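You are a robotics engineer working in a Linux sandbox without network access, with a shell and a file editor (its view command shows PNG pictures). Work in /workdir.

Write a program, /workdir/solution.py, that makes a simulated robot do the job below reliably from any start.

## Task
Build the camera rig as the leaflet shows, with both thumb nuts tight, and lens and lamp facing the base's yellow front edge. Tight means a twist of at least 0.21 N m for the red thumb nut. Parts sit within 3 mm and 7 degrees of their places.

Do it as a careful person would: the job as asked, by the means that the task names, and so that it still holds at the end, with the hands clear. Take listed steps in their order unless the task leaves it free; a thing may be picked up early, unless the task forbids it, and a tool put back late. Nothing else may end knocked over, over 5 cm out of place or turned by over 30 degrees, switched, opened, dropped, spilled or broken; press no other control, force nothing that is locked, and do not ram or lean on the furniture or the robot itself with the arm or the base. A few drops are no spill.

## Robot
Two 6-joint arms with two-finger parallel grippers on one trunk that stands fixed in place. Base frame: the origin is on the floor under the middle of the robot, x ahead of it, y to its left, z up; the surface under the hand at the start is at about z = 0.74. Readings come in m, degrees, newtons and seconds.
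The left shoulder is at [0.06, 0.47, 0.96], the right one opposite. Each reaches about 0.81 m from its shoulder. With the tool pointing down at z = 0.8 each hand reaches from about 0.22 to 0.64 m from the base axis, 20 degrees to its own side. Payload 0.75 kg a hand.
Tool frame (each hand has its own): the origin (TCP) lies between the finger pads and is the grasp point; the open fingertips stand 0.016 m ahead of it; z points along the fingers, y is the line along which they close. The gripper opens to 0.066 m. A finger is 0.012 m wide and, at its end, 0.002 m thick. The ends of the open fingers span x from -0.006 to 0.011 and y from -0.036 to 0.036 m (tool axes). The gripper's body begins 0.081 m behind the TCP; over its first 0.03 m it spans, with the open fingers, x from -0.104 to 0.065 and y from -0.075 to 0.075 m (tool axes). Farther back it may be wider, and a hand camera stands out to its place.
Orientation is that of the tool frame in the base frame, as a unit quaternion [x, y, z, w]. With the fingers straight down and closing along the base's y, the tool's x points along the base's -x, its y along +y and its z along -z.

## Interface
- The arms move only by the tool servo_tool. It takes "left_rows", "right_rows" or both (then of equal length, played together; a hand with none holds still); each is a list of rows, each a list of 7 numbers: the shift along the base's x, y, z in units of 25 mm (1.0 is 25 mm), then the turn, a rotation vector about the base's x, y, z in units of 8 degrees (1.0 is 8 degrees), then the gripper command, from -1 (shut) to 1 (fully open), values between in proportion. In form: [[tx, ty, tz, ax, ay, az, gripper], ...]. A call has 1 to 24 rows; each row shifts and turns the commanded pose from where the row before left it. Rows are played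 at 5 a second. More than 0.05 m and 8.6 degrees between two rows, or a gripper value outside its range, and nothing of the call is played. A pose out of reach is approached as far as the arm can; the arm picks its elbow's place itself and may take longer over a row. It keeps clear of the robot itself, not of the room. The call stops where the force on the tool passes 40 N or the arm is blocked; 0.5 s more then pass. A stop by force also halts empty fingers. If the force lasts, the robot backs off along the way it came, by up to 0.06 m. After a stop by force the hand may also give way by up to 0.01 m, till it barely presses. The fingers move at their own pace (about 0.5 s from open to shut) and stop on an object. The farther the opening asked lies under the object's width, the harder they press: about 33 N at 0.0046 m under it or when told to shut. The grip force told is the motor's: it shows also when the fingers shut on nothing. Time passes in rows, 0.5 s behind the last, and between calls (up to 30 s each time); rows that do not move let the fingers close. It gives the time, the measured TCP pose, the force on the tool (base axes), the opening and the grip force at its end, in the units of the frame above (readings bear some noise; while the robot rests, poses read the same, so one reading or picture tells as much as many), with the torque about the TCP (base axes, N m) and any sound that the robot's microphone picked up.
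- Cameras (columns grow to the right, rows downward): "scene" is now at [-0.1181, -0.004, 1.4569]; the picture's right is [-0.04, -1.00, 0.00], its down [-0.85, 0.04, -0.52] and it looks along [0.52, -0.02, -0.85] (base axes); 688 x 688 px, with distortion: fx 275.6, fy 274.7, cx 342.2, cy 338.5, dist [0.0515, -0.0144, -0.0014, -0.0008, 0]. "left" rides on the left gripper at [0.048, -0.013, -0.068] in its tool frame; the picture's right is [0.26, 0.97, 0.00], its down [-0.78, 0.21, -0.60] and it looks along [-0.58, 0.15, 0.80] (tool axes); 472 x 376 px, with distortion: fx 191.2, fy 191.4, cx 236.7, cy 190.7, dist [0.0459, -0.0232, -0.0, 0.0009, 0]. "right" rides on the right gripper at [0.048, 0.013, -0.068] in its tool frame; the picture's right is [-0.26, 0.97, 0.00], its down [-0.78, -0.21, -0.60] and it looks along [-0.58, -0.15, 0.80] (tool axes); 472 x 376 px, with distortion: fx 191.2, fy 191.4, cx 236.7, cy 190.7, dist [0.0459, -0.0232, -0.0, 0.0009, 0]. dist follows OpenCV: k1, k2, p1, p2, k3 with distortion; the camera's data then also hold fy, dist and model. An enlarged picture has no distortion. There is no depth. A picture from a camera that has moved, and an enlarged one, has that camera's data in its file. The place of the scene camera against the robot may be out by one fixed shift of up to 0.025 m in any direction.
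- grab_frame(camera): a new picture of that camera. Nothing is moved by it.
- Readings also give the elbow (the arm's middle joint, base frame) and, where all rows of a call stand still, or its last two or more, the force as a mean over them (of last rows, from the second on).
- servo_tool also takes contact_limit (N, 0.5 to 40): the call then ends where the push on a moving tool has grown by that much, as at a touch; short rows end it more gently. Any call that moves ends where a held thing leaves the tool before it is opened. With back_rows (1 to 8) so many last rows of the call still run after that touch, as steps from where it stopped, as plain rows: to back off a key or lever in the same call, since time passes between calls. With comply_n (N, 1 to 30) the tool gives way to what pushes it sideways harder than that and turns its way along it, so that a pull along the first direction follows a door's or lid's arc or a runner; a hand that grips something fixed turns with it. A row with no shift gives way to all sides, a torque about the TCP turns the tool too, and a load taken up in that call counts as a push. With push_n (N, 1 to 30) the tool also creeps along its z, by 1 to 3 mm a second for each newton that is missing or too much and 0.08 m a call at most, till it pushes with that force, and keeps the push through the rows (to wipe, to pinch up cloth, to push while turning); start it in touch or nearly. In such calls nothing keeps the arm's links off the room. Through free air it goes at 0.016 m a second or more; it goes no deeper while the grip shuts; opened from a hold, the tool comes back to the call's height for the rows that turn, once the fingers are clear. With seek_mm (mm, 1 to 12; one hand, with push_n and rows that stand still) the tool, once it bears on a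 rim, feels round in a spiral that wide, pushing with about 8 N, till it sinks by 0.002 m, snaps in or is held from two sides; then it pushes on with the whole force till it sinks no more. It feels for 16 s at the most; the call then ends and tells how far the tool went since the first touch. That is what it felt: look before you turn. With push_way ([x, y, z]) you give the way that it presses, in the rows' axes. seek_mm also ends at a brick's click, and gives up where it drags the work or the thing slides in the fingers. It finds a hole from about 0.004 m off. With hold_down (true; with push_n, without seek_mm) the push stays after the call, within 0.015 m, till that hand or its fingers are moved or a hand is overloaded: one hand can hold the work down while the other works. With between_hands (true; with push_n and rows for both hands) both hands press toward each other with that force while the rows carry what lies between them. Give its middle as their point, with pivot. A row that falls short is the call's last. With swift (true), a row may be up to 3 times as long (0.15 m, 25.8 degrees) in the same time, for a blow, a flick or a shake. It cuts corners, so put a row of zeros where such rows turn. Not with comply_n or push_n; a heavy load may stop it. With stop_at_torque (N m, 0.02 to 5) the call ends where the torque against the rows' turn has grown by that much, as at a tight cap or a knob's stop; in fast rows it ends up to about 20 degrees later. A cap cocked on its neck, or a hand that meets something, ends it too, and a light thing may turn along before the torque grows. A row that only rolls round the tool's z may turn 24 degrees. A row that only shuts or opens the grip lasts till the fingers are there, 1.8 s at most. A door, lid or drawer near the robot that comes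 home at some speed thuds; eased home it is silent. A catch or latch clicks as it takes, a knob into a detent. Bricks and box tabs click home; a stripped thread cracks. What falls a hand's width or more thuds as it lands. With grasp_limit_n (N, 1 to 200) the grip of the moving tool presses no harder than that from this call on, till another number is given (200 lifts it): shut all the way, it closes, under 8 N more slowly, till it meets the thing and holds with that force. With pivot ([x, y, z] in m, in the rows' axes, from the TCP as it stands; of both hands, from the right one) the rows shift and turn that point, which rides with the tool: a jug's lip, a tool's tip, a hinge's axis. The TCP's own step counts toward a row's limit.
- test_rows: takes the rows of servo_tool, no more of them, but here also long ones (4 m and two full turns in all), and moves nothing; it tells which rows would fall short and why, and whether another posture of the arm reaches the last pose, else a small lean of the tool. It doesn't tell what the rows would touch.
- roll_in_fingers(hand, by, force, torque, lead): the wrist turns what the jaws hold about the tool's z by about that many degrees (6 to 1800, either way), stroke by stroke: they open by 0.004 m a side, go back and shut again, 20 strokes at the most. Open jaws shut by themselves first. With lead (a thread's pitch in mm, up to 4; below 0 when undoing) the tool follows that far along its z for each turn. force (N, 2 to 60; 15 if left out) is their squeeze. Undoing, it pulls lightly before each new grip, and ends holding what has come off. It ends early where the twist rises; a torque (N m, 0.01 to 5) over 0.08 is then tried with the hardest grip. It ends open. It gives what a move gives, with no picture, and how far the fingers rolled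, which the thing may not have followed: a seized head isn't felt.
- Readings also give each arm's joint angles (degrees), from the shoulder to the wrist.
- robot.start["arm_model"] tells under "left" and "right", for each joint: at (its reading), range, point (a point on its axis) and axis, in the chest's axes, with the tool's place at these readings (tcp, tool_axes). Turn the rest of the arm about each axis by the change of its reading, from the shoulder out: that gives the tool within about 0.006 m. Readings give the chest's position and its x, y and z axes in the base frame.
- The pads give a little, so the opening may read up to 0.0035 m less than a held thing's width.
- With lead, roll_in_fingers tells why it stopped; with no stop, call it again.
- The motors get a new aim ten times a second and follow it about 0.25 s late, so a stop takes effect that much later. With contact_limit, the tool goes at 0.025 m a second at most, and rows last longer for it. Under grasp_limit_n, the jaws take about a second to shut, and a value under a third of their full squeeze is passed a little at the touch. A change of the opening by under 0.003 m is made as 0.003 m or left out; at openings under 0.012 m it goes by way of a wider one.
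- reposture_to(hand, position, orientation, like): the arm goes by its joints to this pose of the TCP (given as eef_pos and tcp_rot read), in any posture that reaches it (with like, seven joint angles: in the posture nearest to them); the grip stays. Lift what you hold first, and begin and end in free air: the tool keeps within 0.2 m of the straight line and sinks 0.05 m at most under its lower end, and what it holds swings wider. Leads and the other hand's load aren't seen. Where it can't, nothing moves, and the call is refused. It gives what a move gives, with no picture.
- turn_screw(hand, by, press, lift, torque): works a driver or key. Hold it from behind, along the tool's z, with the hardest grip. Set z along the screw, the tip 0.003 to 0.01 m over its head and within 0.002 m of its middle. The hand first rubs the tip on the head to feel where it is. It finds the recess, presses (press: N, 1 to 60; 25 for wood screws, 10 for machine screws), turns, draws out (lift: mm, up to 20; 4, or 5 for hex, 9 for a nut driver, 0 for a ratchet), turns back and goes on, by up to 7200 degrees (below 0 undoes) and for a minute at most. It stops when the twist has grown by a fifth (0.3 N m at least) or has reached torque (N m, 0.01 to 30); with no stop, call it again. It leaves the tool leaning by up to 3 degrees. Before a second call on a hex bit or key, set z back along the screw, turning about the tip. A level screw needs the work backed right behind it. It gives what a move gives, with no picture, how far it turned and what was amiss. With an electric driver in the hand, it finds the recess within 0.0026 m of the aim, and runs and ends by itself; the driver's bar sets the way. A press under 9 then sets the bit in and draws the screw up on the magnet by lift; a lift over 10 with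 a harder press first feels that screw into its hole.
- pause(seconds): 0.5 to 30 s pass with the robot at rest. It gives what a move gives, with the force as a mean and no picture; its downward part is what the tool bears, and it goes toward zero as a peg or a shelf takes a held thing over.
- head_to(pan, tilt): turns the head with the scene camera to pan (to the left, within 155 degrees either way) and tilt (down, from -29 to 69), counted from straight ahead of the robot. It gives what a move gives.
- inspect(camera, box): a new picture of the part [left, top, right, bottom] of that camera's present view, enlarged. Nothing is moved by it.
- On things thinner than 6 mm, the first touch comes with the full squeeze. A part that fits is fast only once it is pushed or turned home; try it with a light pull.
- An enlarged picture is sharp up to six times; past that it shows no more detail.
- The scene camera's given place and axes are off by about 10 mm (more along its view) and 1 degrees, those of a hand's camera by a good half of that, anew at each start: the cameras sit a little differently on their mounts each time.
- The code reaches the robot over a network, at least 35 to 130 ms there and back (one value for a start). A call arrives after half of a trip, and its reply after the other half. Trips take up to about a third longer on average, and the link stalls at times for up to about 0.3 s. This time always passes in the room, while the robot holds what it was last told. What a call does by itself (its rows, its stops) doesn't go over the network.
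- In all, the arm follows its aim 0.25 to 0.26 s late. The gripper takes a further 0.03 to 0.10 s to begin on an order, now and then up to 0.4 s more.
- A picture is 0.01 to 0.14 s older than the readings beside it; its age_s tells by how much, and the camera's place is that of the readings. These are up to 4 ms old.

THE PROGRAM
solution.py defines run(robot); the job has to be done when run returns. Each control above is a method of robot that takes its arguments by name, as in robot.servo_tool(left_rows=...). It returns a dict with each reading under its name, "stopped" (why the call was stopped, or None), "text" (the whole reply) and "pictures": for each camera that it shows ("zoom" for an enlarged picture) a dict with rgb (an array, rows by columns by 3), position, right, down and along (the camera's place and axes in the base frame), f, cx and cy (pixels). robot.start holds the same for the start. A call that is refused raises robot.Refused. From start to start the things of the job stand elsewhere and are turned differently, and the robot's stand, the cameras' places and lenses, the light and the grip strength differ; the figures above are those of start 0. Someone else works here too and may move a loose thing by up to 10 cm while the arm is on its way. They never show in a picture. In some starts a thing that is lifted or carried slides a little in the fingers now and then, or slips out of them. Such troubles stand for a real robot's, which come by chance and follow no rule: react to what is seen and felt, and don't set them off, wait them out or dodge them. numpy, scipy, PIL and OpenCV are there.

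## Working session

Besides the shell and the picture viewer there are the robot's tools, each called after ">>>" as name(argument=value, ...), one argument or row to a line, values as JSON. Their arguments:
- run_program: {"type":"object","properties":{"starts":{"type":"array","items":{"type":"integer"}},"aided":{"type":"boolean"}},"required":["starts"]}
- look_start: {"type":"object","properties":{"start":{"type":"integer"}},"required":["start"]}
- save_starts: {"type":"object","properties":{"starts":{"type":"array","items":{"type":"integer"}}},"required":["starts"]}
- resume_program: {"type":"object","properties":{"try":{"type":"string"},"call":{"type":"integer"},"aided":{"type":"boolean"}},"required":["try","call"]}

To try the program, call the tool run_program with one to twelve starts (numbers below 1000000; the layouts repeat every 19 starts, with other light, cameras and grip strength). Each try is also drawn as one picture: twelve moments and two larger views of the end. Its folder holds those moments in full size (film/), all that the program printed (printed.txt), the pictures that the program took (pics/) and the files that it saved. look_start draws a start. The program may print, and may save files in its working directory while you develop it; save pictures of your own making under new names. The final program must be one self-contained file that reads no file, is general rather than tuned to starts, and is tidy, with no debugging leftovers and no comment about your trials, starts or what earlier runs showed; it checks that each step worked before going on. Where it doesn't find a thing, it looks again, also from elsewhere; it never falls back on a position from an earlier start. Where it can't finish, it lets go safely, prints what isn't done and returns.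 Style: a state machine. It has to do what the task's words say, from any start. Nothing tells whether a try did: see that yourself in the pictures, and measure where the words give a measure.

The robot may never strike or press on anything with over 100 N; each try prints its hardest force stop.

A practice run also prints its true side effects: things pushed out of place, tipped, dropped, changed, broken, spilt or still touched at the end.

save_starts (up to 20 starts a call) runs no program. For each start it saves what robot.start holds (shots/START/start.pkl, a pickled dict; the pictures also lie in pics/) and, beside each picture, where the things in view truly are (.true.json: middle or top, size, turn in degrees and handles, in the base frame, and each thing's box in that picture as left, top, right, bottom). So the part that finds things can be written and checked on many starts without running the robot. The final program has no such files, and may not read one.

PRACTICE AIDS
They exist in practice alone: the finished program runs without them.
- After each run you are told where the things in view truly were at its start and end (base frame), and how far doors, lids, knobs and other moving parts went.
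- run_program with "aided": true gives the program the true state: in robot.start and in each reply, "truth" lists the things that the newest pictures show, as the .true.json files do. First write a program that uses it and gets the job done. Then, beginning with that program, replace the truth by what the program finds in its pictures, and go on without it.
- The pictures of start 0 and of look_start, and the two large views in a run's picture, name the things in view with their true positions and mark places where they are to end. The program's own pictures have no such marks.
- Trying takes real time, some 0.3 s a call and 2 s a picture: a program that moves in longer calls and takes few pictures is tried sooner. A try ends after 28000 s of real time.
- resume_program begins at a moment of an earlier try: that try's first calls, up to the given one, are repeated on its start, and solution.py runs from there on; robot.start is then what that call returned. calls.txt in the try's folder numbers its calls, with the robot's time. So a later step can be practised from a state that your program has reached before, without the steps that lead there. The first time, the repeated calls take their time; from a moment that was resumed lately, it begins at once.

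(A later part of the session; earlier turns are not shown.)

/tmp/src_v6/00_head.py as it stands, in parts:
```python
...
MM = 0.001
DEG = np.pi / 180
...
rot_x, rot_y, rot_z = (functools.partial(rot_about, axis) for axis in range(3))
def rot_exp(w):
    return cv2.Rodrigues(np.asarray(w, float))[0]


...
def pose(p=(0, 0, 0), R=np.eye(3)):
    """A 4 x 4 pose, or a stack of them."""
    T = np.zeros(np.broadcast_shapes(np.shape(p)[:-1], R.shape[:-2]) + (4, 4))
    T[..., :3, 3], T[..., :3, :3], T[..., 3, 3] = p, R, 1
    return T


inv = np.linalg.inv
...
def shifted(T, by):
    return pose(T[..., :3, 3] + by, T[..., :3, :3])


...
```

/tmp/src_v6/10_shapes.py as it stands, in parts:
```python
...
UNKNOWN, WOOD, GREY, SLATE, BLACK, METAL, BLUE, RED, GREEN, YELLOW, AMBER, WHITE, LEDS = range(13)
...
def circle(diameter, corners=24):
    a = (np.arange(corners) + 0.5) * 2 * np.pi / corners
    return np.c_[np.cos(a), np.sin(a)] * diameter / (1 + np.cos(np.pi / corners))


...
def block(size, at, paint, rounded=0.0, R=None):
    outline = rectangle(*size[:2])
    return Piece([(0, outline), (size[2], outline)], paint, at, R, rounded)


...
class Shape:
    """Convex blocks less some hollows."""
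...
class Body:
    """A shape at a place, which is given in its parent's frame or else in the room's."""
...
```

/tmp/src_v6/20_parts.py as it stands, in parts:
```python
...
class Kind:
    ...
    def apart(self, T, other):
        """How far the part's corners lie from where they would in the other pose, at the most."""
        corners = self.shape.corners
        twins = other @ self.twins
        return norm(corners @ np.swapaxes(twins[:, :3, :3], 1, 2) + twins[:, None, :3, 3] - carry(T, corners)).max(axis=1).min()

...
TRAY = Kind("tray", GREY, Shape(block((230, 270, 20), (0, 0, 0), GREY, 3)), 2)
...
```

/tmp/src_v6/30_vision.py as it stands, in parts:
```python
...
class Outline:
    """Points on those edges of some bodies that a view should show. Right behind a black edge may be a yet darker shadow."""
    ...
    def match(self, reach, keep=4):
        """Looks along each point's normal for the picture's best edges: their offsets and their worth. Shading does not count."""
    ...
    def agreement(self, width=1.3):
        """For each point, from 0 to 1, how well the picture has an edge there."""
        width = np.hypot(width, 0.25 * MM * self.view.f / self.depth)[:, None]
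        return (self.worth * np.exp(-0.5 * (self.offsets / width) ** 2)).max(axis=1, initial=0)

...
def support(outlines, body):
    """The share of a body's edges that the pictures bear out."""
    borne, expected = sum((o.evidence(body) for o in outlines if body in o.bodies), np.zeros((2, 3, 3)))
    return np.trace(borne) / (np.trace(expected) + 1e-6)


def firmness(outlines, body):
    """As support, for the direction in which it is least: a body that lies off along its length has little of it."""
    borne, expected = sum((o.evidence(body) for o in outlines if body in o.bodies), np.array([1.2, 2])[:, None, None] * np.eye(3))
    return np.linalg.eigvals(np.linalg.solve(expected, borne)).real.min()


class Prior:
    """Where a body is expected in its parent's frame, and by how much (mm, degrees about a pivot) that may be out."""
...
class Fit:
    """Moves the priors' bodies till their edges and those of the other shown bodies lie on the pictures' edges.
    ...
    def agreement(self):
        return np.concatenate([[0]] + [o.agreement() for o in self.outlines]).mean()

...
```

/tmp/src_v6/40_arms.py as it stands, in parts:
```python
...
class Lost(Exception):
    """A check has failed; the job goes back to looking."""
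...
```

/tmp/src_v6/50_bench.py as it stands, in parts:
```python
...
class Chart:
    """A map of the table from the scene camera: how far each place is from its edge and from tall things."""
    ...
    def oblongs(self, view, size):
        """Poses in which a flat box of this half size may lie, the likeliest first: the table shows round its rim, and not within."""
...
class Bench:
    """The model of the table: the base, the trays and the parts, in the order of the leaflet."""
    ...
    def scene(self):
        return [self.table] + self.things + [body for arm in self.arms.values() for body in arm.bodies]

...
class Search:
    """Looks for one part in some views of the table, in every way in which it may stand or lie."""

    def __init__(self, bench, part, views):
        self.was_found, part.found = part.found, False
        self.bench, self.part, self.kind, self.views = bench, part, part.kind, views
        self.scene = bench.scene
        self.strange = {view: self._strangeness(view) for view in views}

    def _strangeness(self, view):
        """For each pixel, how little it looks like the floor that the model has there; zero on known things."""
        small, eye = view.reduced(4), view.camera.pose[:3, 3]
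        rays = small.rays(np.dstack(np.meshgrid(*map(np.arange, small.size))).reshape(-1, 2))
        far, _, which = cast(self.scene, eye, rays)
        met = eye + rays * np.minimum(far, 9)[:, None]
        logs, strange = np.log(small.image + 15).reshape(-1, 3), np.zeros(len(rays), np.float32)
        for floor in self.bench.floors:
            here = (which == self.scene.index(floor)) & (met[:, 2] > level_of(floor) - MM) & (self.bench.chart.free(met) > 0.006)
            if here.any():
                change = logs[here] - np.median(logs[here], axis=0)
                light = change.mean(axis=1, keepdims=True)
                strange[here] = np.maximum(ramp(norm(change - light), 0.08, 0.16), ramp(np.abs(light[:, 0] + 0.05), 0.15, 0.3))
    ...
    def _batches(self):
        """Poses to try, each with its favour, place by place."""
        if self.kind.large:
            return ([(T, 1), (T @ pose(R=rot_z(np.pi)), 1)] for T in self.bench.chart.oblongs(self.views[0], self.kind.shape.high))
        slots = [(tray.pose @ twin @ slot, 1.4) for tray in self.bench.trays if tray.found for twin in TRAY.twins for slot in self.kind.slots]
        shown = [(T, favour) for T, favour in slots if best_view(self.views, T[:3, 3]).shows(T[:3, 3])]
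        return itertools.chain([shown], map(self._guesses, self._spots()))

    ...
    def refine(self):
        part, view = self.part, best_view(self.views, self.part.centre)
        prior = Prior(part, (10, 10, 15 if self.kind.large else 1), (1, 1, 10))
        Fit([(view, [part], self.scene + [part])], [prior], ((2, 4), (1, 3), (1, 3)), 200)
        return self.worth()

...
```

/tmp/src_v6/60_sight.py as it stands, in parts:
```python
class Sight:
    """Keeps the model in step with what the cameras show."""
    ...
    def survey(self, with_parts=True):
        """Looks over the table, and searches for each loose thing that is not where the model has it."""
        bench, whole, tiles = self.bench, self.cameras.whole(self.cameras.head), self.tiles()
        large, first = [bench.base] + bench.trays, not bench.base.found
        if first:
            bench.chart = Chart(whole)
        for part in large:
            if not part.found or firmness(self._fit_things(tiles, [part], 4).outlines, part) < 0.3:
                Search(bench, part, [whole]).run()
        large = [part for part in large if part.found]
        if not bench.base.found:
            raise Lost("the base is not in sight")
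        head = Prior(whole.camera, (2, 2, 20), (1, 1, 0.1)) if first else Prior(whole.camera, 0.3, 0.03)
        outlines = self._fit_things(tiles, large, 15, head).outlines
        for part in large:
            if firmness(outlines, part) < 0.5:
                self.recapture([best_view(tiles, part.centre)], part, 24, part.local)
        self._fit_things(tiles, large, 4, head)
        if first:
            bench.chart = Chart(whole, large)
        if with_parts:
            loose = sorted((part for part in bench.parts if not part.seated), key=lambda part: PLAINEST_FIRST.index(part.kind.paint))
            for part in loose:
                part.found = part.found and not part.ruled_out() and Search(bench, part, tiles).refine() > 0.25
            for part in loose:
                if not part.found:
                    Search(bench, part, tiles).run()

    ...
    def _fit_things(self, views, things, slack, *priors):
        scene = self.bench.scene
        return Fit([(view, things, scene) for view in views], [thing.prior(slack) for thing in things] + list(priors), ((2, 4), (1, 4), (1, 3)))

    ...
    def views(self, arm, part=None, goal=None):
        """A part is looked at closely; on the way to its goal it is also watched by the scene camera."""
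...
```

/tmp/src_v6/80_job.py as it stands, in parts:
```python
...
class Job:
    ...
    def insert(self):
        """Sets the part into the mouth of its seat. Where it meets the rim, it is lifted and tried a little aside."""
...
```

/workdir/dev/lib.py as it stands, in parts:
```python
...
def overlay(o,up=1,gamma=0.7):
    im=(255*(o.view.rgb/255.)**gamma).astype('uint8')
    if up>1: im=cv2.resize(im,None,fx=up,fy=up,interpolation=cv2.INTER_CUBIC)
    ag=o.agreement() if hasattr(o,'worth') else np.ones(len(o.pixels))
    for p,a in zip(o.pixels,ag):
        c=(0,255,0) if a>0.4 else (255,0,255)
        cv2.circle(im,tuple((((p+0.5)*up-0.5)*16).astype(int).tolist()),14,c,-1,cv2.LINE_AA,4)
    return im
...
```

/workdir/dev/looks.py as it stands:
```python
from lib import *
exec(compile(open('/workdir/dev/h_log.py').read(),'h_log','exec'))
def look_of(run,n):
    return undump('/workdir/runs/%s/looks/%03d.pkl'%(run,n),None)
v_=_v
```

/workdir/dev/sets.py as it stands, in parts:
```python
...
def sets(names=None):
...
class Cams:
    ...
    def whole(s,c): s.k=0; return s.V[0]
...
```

View /workdir/pics/a.png

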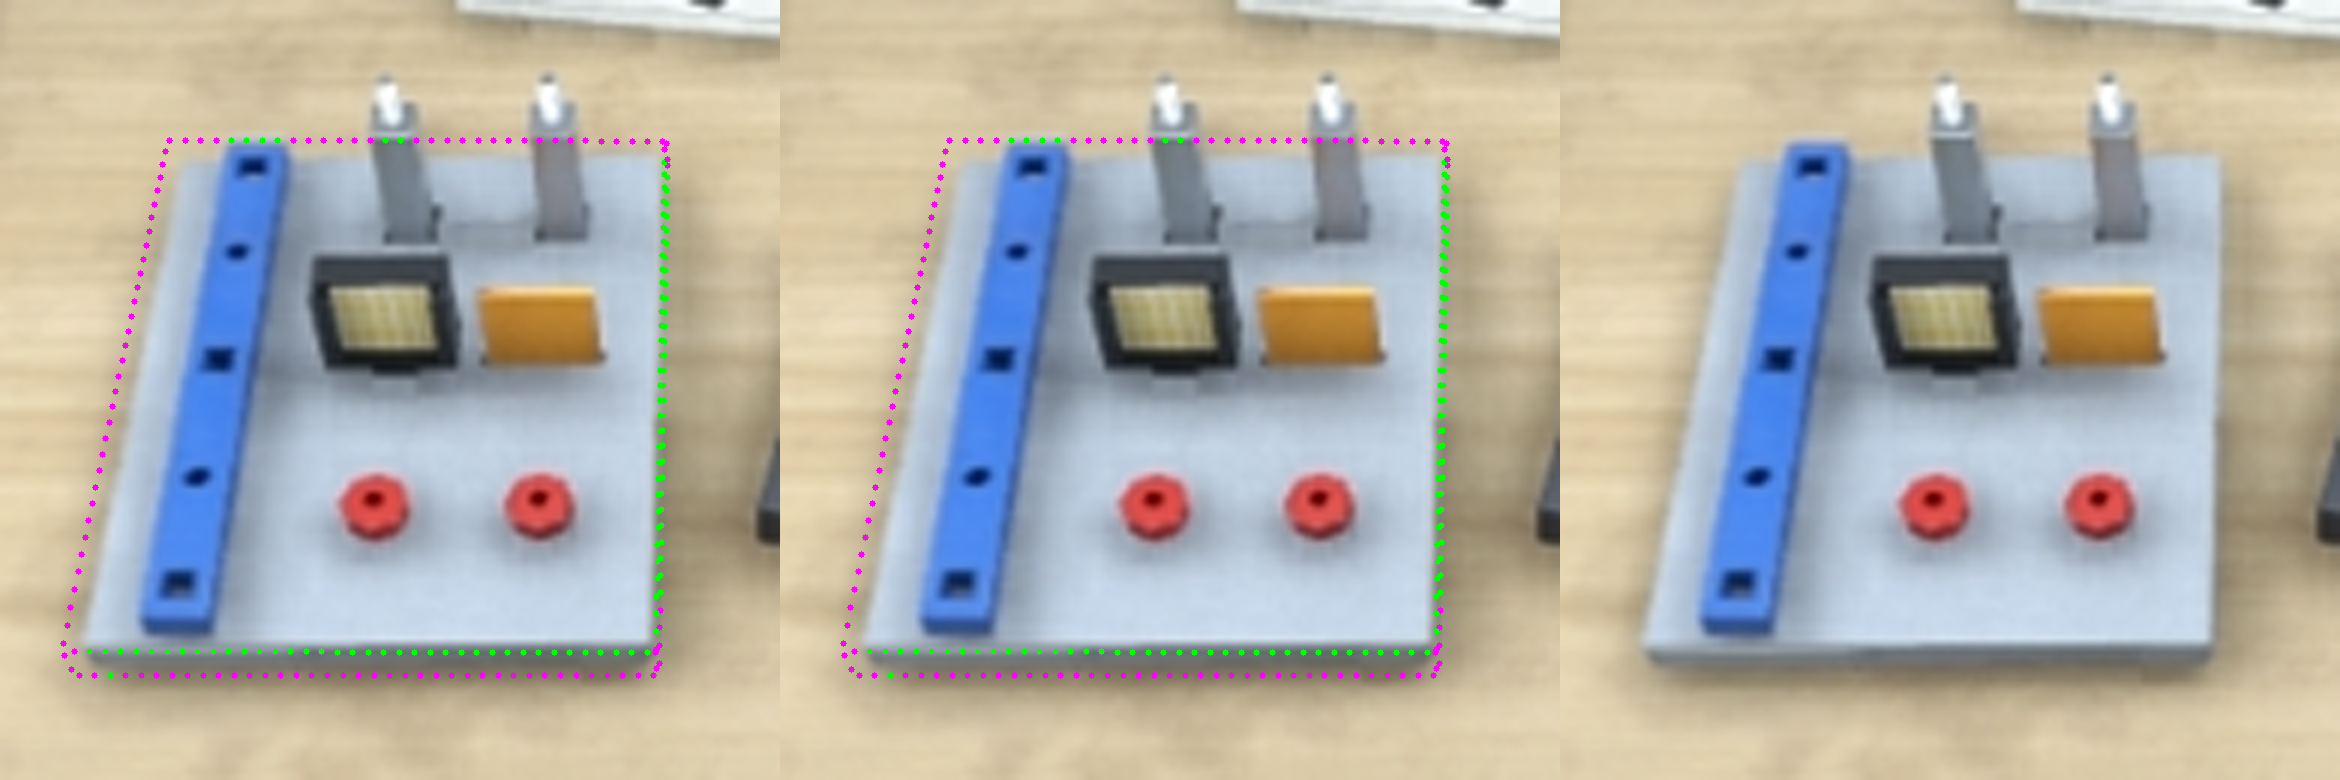

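```bash
cd /workdir; cat > /tmp/e1.py <<'E'
import sys; sys.path.insert(0,'/tmp'); from ed import sub
sub('50_bench.py','''    """Looks for one part in some views of the table, in every way in which it may stand or lie."""

    def __init__(self, bench, part, views):
        self.was_found, part.found = part.found, False
        self.bench, self.part, self.kind, self.views = bench, part, part.kind, views
        self.scene = bench.scene
        self.strange = {view: self._strangeness(view) for view in views}
''','''    """Looks for one part in some views of the table, in every way in which it may stand or lie.

    A large thing is looked for before the camera's height is known, so it takes a piece of the table along as it is fitted.
    """

    def __init__(self, bench, part, views):
        self.was_found, part.found = part.found, False
        self.bench, self.part, self.kind, self.views = bench, part, part.kind, views
        self.scene = bench.scene
        self.strange = {view: self._strangeness(view) for view in views}
        if self.kind.large:
            self.scene[0] = Body("table", Shape(block((500, 500, 30), (0, 0, -30), WOOD)), parent=part)
''')
sub('50_bench.py','''        prior = Prior(part, (10, 10, 15 if self.kind.large else 1), (1, 1, 10))
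        Fit([(view, [part], self.scene + [part])], [prior], ((2, 4), (1, 3), (1, 3)), 200)
''','''        prior = Prior(part, (20, 20, 25) if self.kind.large else (10, 10, 1), (1, 1, 10))
        Fit([(view, [part], self.scene + [part])], [prior], ((2, 4),) * (1 + self.kind.large) + ((1, 3), (1, 3)), 200)
''')
sub('60_sight.py','''        if first:
            bench.chart = Chart(whole)
        for part in large:
            if not part.found or firmness(self._fit_things(tiles, [part], 4).outlines, part) < 0.3:
                Search(bench, part, [whole]).run()
        large = [part for part in large if part.found]
        if not bench.base.found:
            raise Lost("the base is not in sight")
        head = Prior(whole.camera, (2, 2, 20), (1, 1, 0.1)) if first else Prior(whole.camera, 0.3, 0.03)
        outlines''','''        if first:
            bench.chart = Chart(whole)
        for part in large:
            if not part.found or firmness(self._fit_things(tiles, [part], 4).outlines, part) < 0.3:
                Search(bench, part, [whole]).run()
        large = [part for part in large if part.found]
        if not bench.base.found:
            raise Lost("the base is not in sight")
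        head = Prior(whole.camera, (2, 2, 30), (1, 1, 0.1)) if first else Prior(whole.camera, 0.3, 0.03)
        for _ in range(2 * first):
            self._fit_things([whole], large, 25, head)
        outlines''')
E
python3 /tmp/e1.py; cat > dev/t_height.py <<'E'
"""first survey of the large things with the scene camera put off on purpose"""
from sets import *
run0=Search.run; rng=np.random.default_rng(1)
names=sys.argv[1:]
for r,head,V,truth in sets(names):
    h0=head.local.copy(); out=[]
    B=Bench({}); Sight(Cams(head,V),B).survey(with_parts=False); good=head.local.copy(); ref=[p.pose for p in [B.base]+B.trays]; dz=(good[2,3]-h0[2,3])/MM
    ok0=all(p.found for p in B.trays)
    for e in (-65,-40,40,65):
        head.local=shifted(good,good[:3,2]*e*MM+rng.normal(0,5*MM,3)); head.local[:3,:3]=rot_exp(rng.normal(0,0.7*DEG,3))@head.local[:3,:3]
        B=Bench({}); W=[]
        def run(s): w=run0(s); W.append(w); return w
        Search.run=run
        try: Sight(Cams(head,V),B).survey(with_parts=False)
        except Lost: pass
        Search.run=run0
        err=[min(p.kind.apart(inv(head.local)@p.pose,inv(good)@T) for T in ref)/MM if p.found else 999 for p in [B.base]+B.trays]
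        out.append('%s w%d e%.0f'%('ok' if max(err)<4 else 'BAD',100*min(W),max(err)))
    print(r[4:],'dz%.0f'%dz,'' if ok0 else 'NO TRAY',' | '.join(out),flush=True)
E
cd dev; cat lib.py | head -20; timeout 550 python3 t_height.py start77 start76 start75 start74 start73 start72 start71 start70 start69 start68 start67 start66
```

```text
import glob,os
os.environ.setdefault('OPENBLAS_NUM_THREADS','1')
for _f in sorted(glob.glob('/workdir/src/*.py')): exec(compile(open(_f).read(),_f,'exec'))
import pickle,time,json,sys
from mont import montage
np.set_printoptions(precision=3,suppress=True,linewidth=170)
def cam_pose(p):
    R=np.c_[p['right'],p['down'],p['along']]; u,_,v=np.linalg.svd(R); return pose(p['position'],u@v)
def to_view(p,cam):
    rgb=p['rgb']
    if 'dist' in p:
        K=np.array([[p['f'],0,p['cx']],[0,p['fy'],p['cy']],[0,0,1]]); K2=K.copy(); K2[1,1]=p['f']
        rgb=cv2.undistort(rgb,K,np.array(p['dist']),None,K2)
    return View(cam,rgb,p['f'],p['cx'],p['cy'])
def overlay(o,up=1,gamma=0.7):
    im=(255*(o.view.rgb/255.)**gamma).astype('uint8')
    if up>1: im=cv2.resize(im,None,fx=up,fy=up,interpolation=cv2.INTER_CUBIC)
    ag=o.agreement() if hasattr(o,'worth') else np.ones(len(o.pixels))
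    for p,a in zip(o.pixels,ag):
        c=(0,255,0) if a>0.4 else (255,0,255)
start66 dz8  BAD w14 e999 | BAD w14 e999 | ok w27 e0 | ok w29 e0
start67 dz12  BAD w21 e311 | BAD w21 e270 | ok w34 e0 | ok w33 e0
start68 dz28  BAD w17 e999 | BAD w17 e999 | ok w31 e0 | ok w21 e0
start69 dz19  BAD w23 e270 | BAD w23 e270 | ok w32 e0 | ok w36 e0Traceback (most recent call last):
  File "/workdir/dev/t_height.py", line 5, in <module>
    for r,head,V,truth in sets(names):
                          ~~~~^^^^^^^
  File "/workdir/dev/sets.py", line 14, in sets
    else: head,V,truth=first_views(r)
                       ~~~~~~~~~~~^^^
  File "/workdir/dev/sets.py", line 5, in first_views
    job,tiles,truth=undump('/workdir/runs/%s/looks/S0.pkl'%run,None); head=tiles[0].camera
                    ~~~~~~^^^^^^^^^^^^^^^^^^^^^^^^^^^^^^^^^^^^^^^^^^
  File "h_log", line 42, in undump
EOFError: Ran out of input
```

```bash
cd /workdir; rm -rf runs/025_*; cd dev; cat > t1.py <<'E'
from sets import *
import cv2
ims=[]
for r,head,V,truth in sets(['start67','start68']):
  B=Bench({}); Sight(Cams(head,V),B).survey(with_parts=False); good=head.local.copy(); whole=V[0]
  for e in (-40,0):
    head.local=shifted(good,good[:3,2]*e*MM)
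    B=Bench({}); B.chart=Chart(whole); im=cv2.resize(whole.rgb[230:430,200:600],None,fx=2.5,fy=2.5,interpolation=cv2.INTER_CUBIC)
    for p in [B.base]+B.trays:
        S=Search(B,p,[whole]); rf=S.refine; log=[]
        def refine():
            T=p.pose; w=rf(); o=Outline(whole,[p],S.scene+[p],2.5).match(3); log.append((w,T,p.pose,o,support([o],p))); return w
        S.refine=refine; S.run()
        for w,T,T2,o,s in sorted(log,key=lambda l:-l[0])[:2]: print(r,e,p.name,'%.2f s%.2f'%(w,s),v_(T[:2,3],3),v_(T2[:3,3],3),len(log))
        o=max(log,key=lambda l:l[0])[3]
        for q,a in zip(o.pixels,o.agreement()): cv2.circle(im,tuple(((q-[200,230]+0.5)*2.5).astype(int).tolist()),2,(0,255,0) if a>0.4 else (255,0,255),-1)
    ims.append(im)
cv2.imwrite('../pics/a.png',np.vstack([np.hstack(ims[:2]),np.hstack(ims[2:])])[:,:,::-1])
E
python3 t1.py 2>&1 | cut -c1-900 | head -70
```

```text
024_start67 -40 base 0.50 s0.69 [0.458 -0.110] [0.448 -0.113 0.771] 2
024_start67 -40 base 0.33 s0.45 [0.458 -0.110] [0.451 -0.104 0.770] 2
024_start67 -40 tray 0.33 s0.54 [0.454 0.174] [0.440 0.168 0.770] 34
024_start67 -40 tray 0.33 s0.53 [0.454 0.174] [0.440 0.168 0.770] 34
024_start67 -40 tray 0.24 s0.38 [0.486 -0.410] [0.497 -0.409 0.715] 20
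024_start67 -40 tray 0.24 s0.38 [0.486 -0.410] [0.497 -0.409 0.715] 20
024_start67 0 base 0.51 s0.70 [0.470 -0.106] [0.468 -0.112 0.743] 2
024_start67 0 base 0.32 s0.44 [0.470 -0.106] [0.472 -0.103 0.742] 2
024_start67 0 tray 0.36 s0.48 [0.450 -0.426] [0.445 -0.388 0.742] 36
024_start67 0 tray 0.35 s0.47 [0.450 -0.390] [0.444 -0.387 0.743] 36
024_start67 0 tray 0.34 s0.54 [0.462 0.170] [0.463 0.168 0.740] 20
024_start67 0 tray 0.33 s0.54 [0.498 0.170] [0.464 0.168 0.739] 20
024_start68 -40 base 0.50 s0.65 [0.446 0.022] [0.431 0.020 0.776] 2
024_start68 -40 base 0.37 s0.49 [0.446 0.022] [0.443 0.014 0.756] 2
024_start68 -40 tray 0.50 s0.68 [0.422 -0.290] [0.400 -0.309 0.769] 18
024_start68 -40 tray 0.49 s0.67 [0.422 -0.290] [0.401 -0.310 0.768] 18
024_start68 -40 tray 0.17 s0.38 [0.422 0.326] [0.437 0.327 0.715] 18
024_start68 -40 tray 0.17 s0.37 [0.422 0.326] [0.436 0.327 0.715] 18
024_start68 0 base 0.49 s0.64 [0.458 0.018] [0.450 0.020 0.749] 2
024_start68 0 base 0.36 s0.49 [0.458 0.018] [0.464 0.015 0.728] 2
024_start68 0 tray 0.49 s0.68 [0.426 -0.310] [0.423 -0.308 0.738] 2
024_start68 0 tray 0.49 s0.68 [0.426 -0.310] [0.423 -0.308 0.738] 2
024_start68 0 tray 0.32 s0.57 [0.450 0.318] [0.448 0.317 0.739] 20
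024_start68 0 tray 0.32 s0.56 [0.486 0.322] [0.449 0.317 0.737] 20
```

View /workdir/pics/a.png

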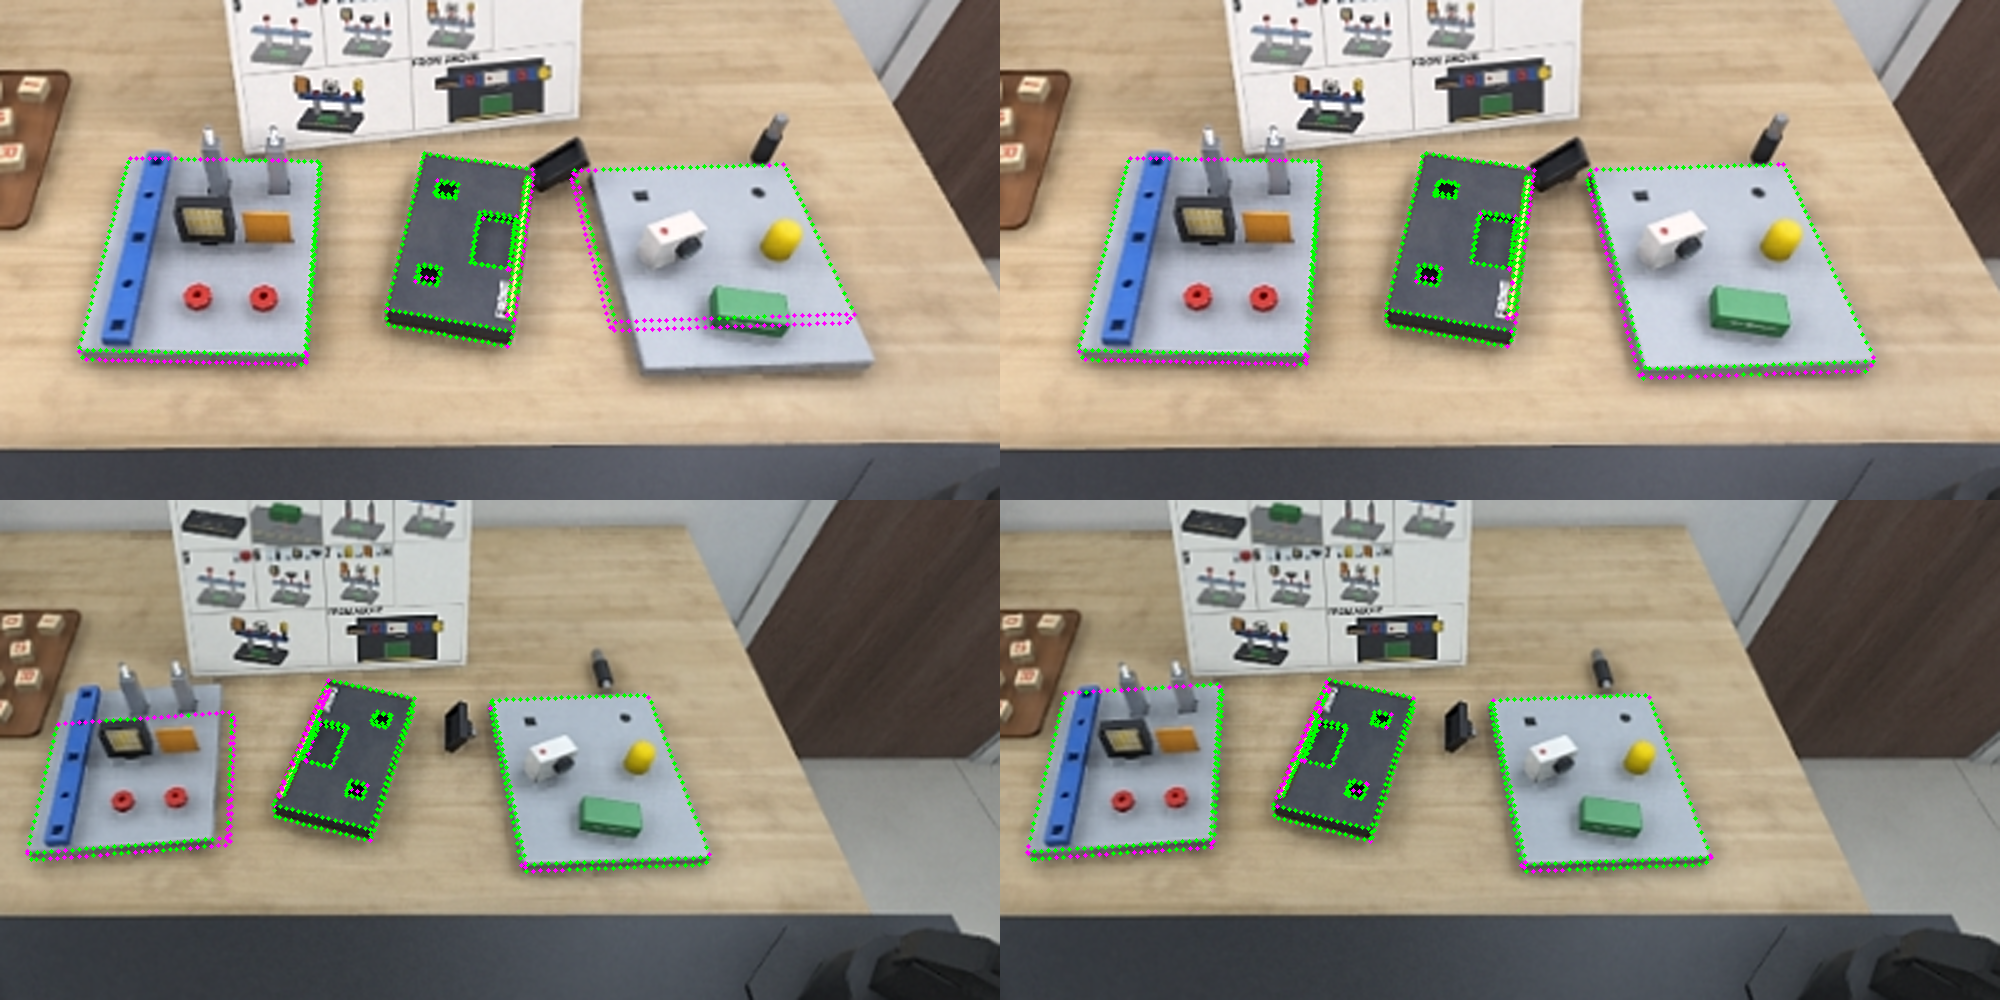

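```bash
cd /workdir; cat > /tmp/e1.py <<'E'
import sys; sys.path.insert(0,'/tmp'); from ed import sub
sub('50_bench.py','''            return ([(T, 1), (T @ pose(R=rot_z(np.pi)), 1)] for T in self.bench.chart.oblongs(self.views[0], self.kind.shape.high))
''','''            other_way = pose(R=rot_z(np.pi / self.kind.turns))
            return ([(T, 1), (T @ other_way, 1)] for T in self.bench.chart.oblongs(self.views[0], self.kind.shape.high))
''')
sub('60_sight.py','''        if first:
            bench.chart = Chart(whole)
        for part in large:
            if not part.found or firmness(self._fit_things(tiles, [part], 4).outlines, part) < 0.3:
                Search(bench, part, [whole]).run()
        large = [part for part in large if part.found]
        if not bench.base.found:
            raise Lost("the base is not in sight")
        head = Prior(whole.camera, (2, 2, 30), (1, 1, 0.1)) if first else Prior(whole.camera, 0.3, 0.03)
        for _ in range(2 * first):
            self._fit_things([whole], large, 25, head)
        outlines''','''        head = Prior(whole.camera, (2, 2, 30), (1, 1, 0.1)) if first else Prior(whole.camera, 0.3, 0.03)
        for part in large:
            if first:
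                bench.chart = Chart(whole)
            if not part.found or firmness(self._fit_things(tiles, [part], 4).outlines, part) < 0.3:
                Search(bench, part, [whole]).run()
            if not bench.base.found:
                raise Lost("the base is not in sight")
            for _ in range(2 * first):
                self._fit_things([whole], bench.things, 25, head)
        large = [part for part in large if part.found]
        outlines''')
E
python3 /tmp/e1.py; cd dev; (timeout 570 python3 t_height.py start77 start76 start75 start74 start73 start72 start71 start70 start69 start68 start67 start66 > /tmp/h1.txt &  timeout 570 python3 t_height.py start65 start64 start63 start62 start61 start60 start59 start58 start55 start51 start49 start47 > /tmp/h2.txt; wait); cat /tmp/h1.txt /tmp/h2.txt
```

```text
start66 dz8  ok w28 e0 | ok w26 e0 | ok w26 e0 | ok w29 e0
start67 dz12  ok w33 e0 | ok w33 e0 | ok w33 e0 | ok w33 e0
start68 dz28  ok w34 e0 | ok w32 e0 | ok w32 e0 | ok w32 e0
start69 dz19  ok w33 e0 | ok w32 e0 | ok w33 e0 | ok w33 e0
start70 dz-4  ok w33 e0 | ok w32 e0 | ok w32 e0 | ok w32 e0
start71 dz11  ok w33 e0 | ok w33 e0 | ok w33 e0 | ok w32 e0
start72 dz6  ok w31 e0 | ok w31 e0 | ok w31 e0 | ok w31 e0
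start73 dz13  ok w33 e0 | ok w33 e0 | ok w34 e0 | ok w33 e0
start74 dz12  ok w30 e0 | ok w30 e0 | ok w31 e0 | ok w32 e0
start75 dz16  ok w32 e0 | ok w33 e0 | ok w33 e0 | ok w33 e0
start76 dz19  ok w28 e0 | ok w30 e0 | ok w31 e0 | ok w29 e0
start77 dz24  ok w31 e0 | ok w31 e0 | ok w32 e0 | ok w32 e0
start47 dz1 NO TRAY BAD w28 e14 | BAD w20 e14 | BAD w19 e999 | BAD w19 e999
start49 dz12  ok w31 e0 | ok w28 e0 | ok w28 e0 | ok w28 e0
start51 dz13  ok w36 e0 | ok w34 e0 | ok w34 e0 | ok w34 e0
start55 dz21  ok w33 e0 | ok w35 e0 | ok w36 e0 | ok w36 e0
start58 dz2  ok w31 e0 | ok w34 e0 | ok w30 e0 | ok w30 e0
start59 dz18  ok w28 e0 | ok w28 e0 | ok w26 e0 | ok w26 e0
start60 dz11  ok w30 e0 | ok w30 e0 | ok w30 e0 | ok w30 e0
start61 dz21  ok w26 e0 | ok w27 e0 | ok w26 e0 | ok w27 e0
start62 dz1  BAD w28 e5 | BAD w25 e6 | BAD w26 e6 | BAD w25 e6
start63 dz16  ok w30 e0 | ok w31 e0 | ok w32 e0 | ok w32 e0
start64 dz25  ok w34 e0 | ok w34 e0 | ok w34 e0 | ok w34 e0
start65 dz12  ok w32 e0 | ok w32 e0 | ok w32 e0 | ok w32 e0
```

```bash
cd /workdir/dev; cat > t1.py <<'E'
from sets import *
import cv2
ims=[]; run0=Search.run
for r,head,V,truth in sets(['start47','start62']):
    whole=V[0]; im=cv2.resize(whole.rgb[230:430,200:600],None,fx=2.5,fy=2.5,interpolation=cv2.INTER_CUBIC)
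    def run(S):
        p=S.part; rf=S.refine; log=[]
        def refine():
            T=p.pose; w=rf(); o=Outline(whole,[p],S.scene+[p],2.5).match(3); log.append((w,T,p.pose,o,support([o],p))); return w
        S.refine=refine; w0=run0(S)
        for w,T,T2,o,s in sorted(log,key=lambda l:-l[0])[:3]: print(r,p.name,'%.2f s%.2f'%(w,s),v_(T[:2,3],3),v_(T2[:3,3],3),len(log))
        o=max(log,key=lambda l:l[0])[3]
        for q,a in zip(o.pixels,o.agreement()): cv2.circle(im,tuple(((q-[200,230]+0.5)*2.5).astype(int).tolist()),2,(0,255,0) if a>0.4 else (255,0,255),-1)
        return w0
    Search.run=run
    B=Bench({}); Sight(Cams(head,V),B).survey(with_parts=False)
    t=np.hstack([_ov for _ov in [overlay(Outline(v,B.things,B.scene,4).match(3))[80:620] for v in V[1:]]])
    ims.append(np.hstack([im,cv2.resize(t,(1500,500),interpolation=cv2.INTER_AREA)]))
cv2.imwrite('../pics/a.png',np.vstack(ims)[:,:,::-1])
E
python3 t1.py 2>&1 | cut -c1-900 | head -70
```

```text
019_start47 base 0.57 s0.78 [0.442 0.054] [0.425 0.045 0.738] 8
019_start47 base 0.41 s0.59 [0.442 0.054] [0.422 0.047 0.746] 8
019_start47 base 0.04 s0.27 [0.378 -0.330] [0.379 -0.328 0.738] 8
019_start47 tray 0.31 s0.65 [0.454 -0.390] [0.458 -0.351 0.739] 36
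019_start47 tray 0.31 s0.64 [0.462 -0.354] [0.458 -0.350 0.739] 36
019_start47 tray 0.31 s0.64 [0.466 -0.318] [0.457 -0.350 0.740] 36
019_start47 tray 0.19 s0.48 [0.410 0.286] [0.409 0.252 0.730] 20
019_start47 tray 0.19 s0.48 [0.370 0.250] [0.408 0.251 0.732] 20
019_start47 tray 0.19 s0.50 [0.442 0.246] [0.442 0.263 0.672] 20
023_start62 base 0.53 s0.70 [0.442 0.074] [0.440 0.078 0.741] 2
023_start62 base 0.33 s0.45 [0.442 0.074] [0.440 0.068 0.742] 2
023_start62 tray 0.32 s0.45 [0.450 -0.338] [0.444 -0.339 0.741] 36
023_start62 tray 0.32 s0.45 [0.430 -0.374] [0.444 -0.339 0.740] 36
023_start62 tray 0.32 s0.45 [0.414 -0.338] [0.443 -0.338 0.742] 36
023_start62 tray 0.26 s0.45 [0.398 0.278] [0.423 0.291 0.688] 20
023_start62 tray 0.20 s0.40 [0.434 0.274] [0.461 0.287 0.689] 20
023_start62 tray 0.15 s0.38 [0.362 0.266] [0.376 0.293 0.691] 20
```

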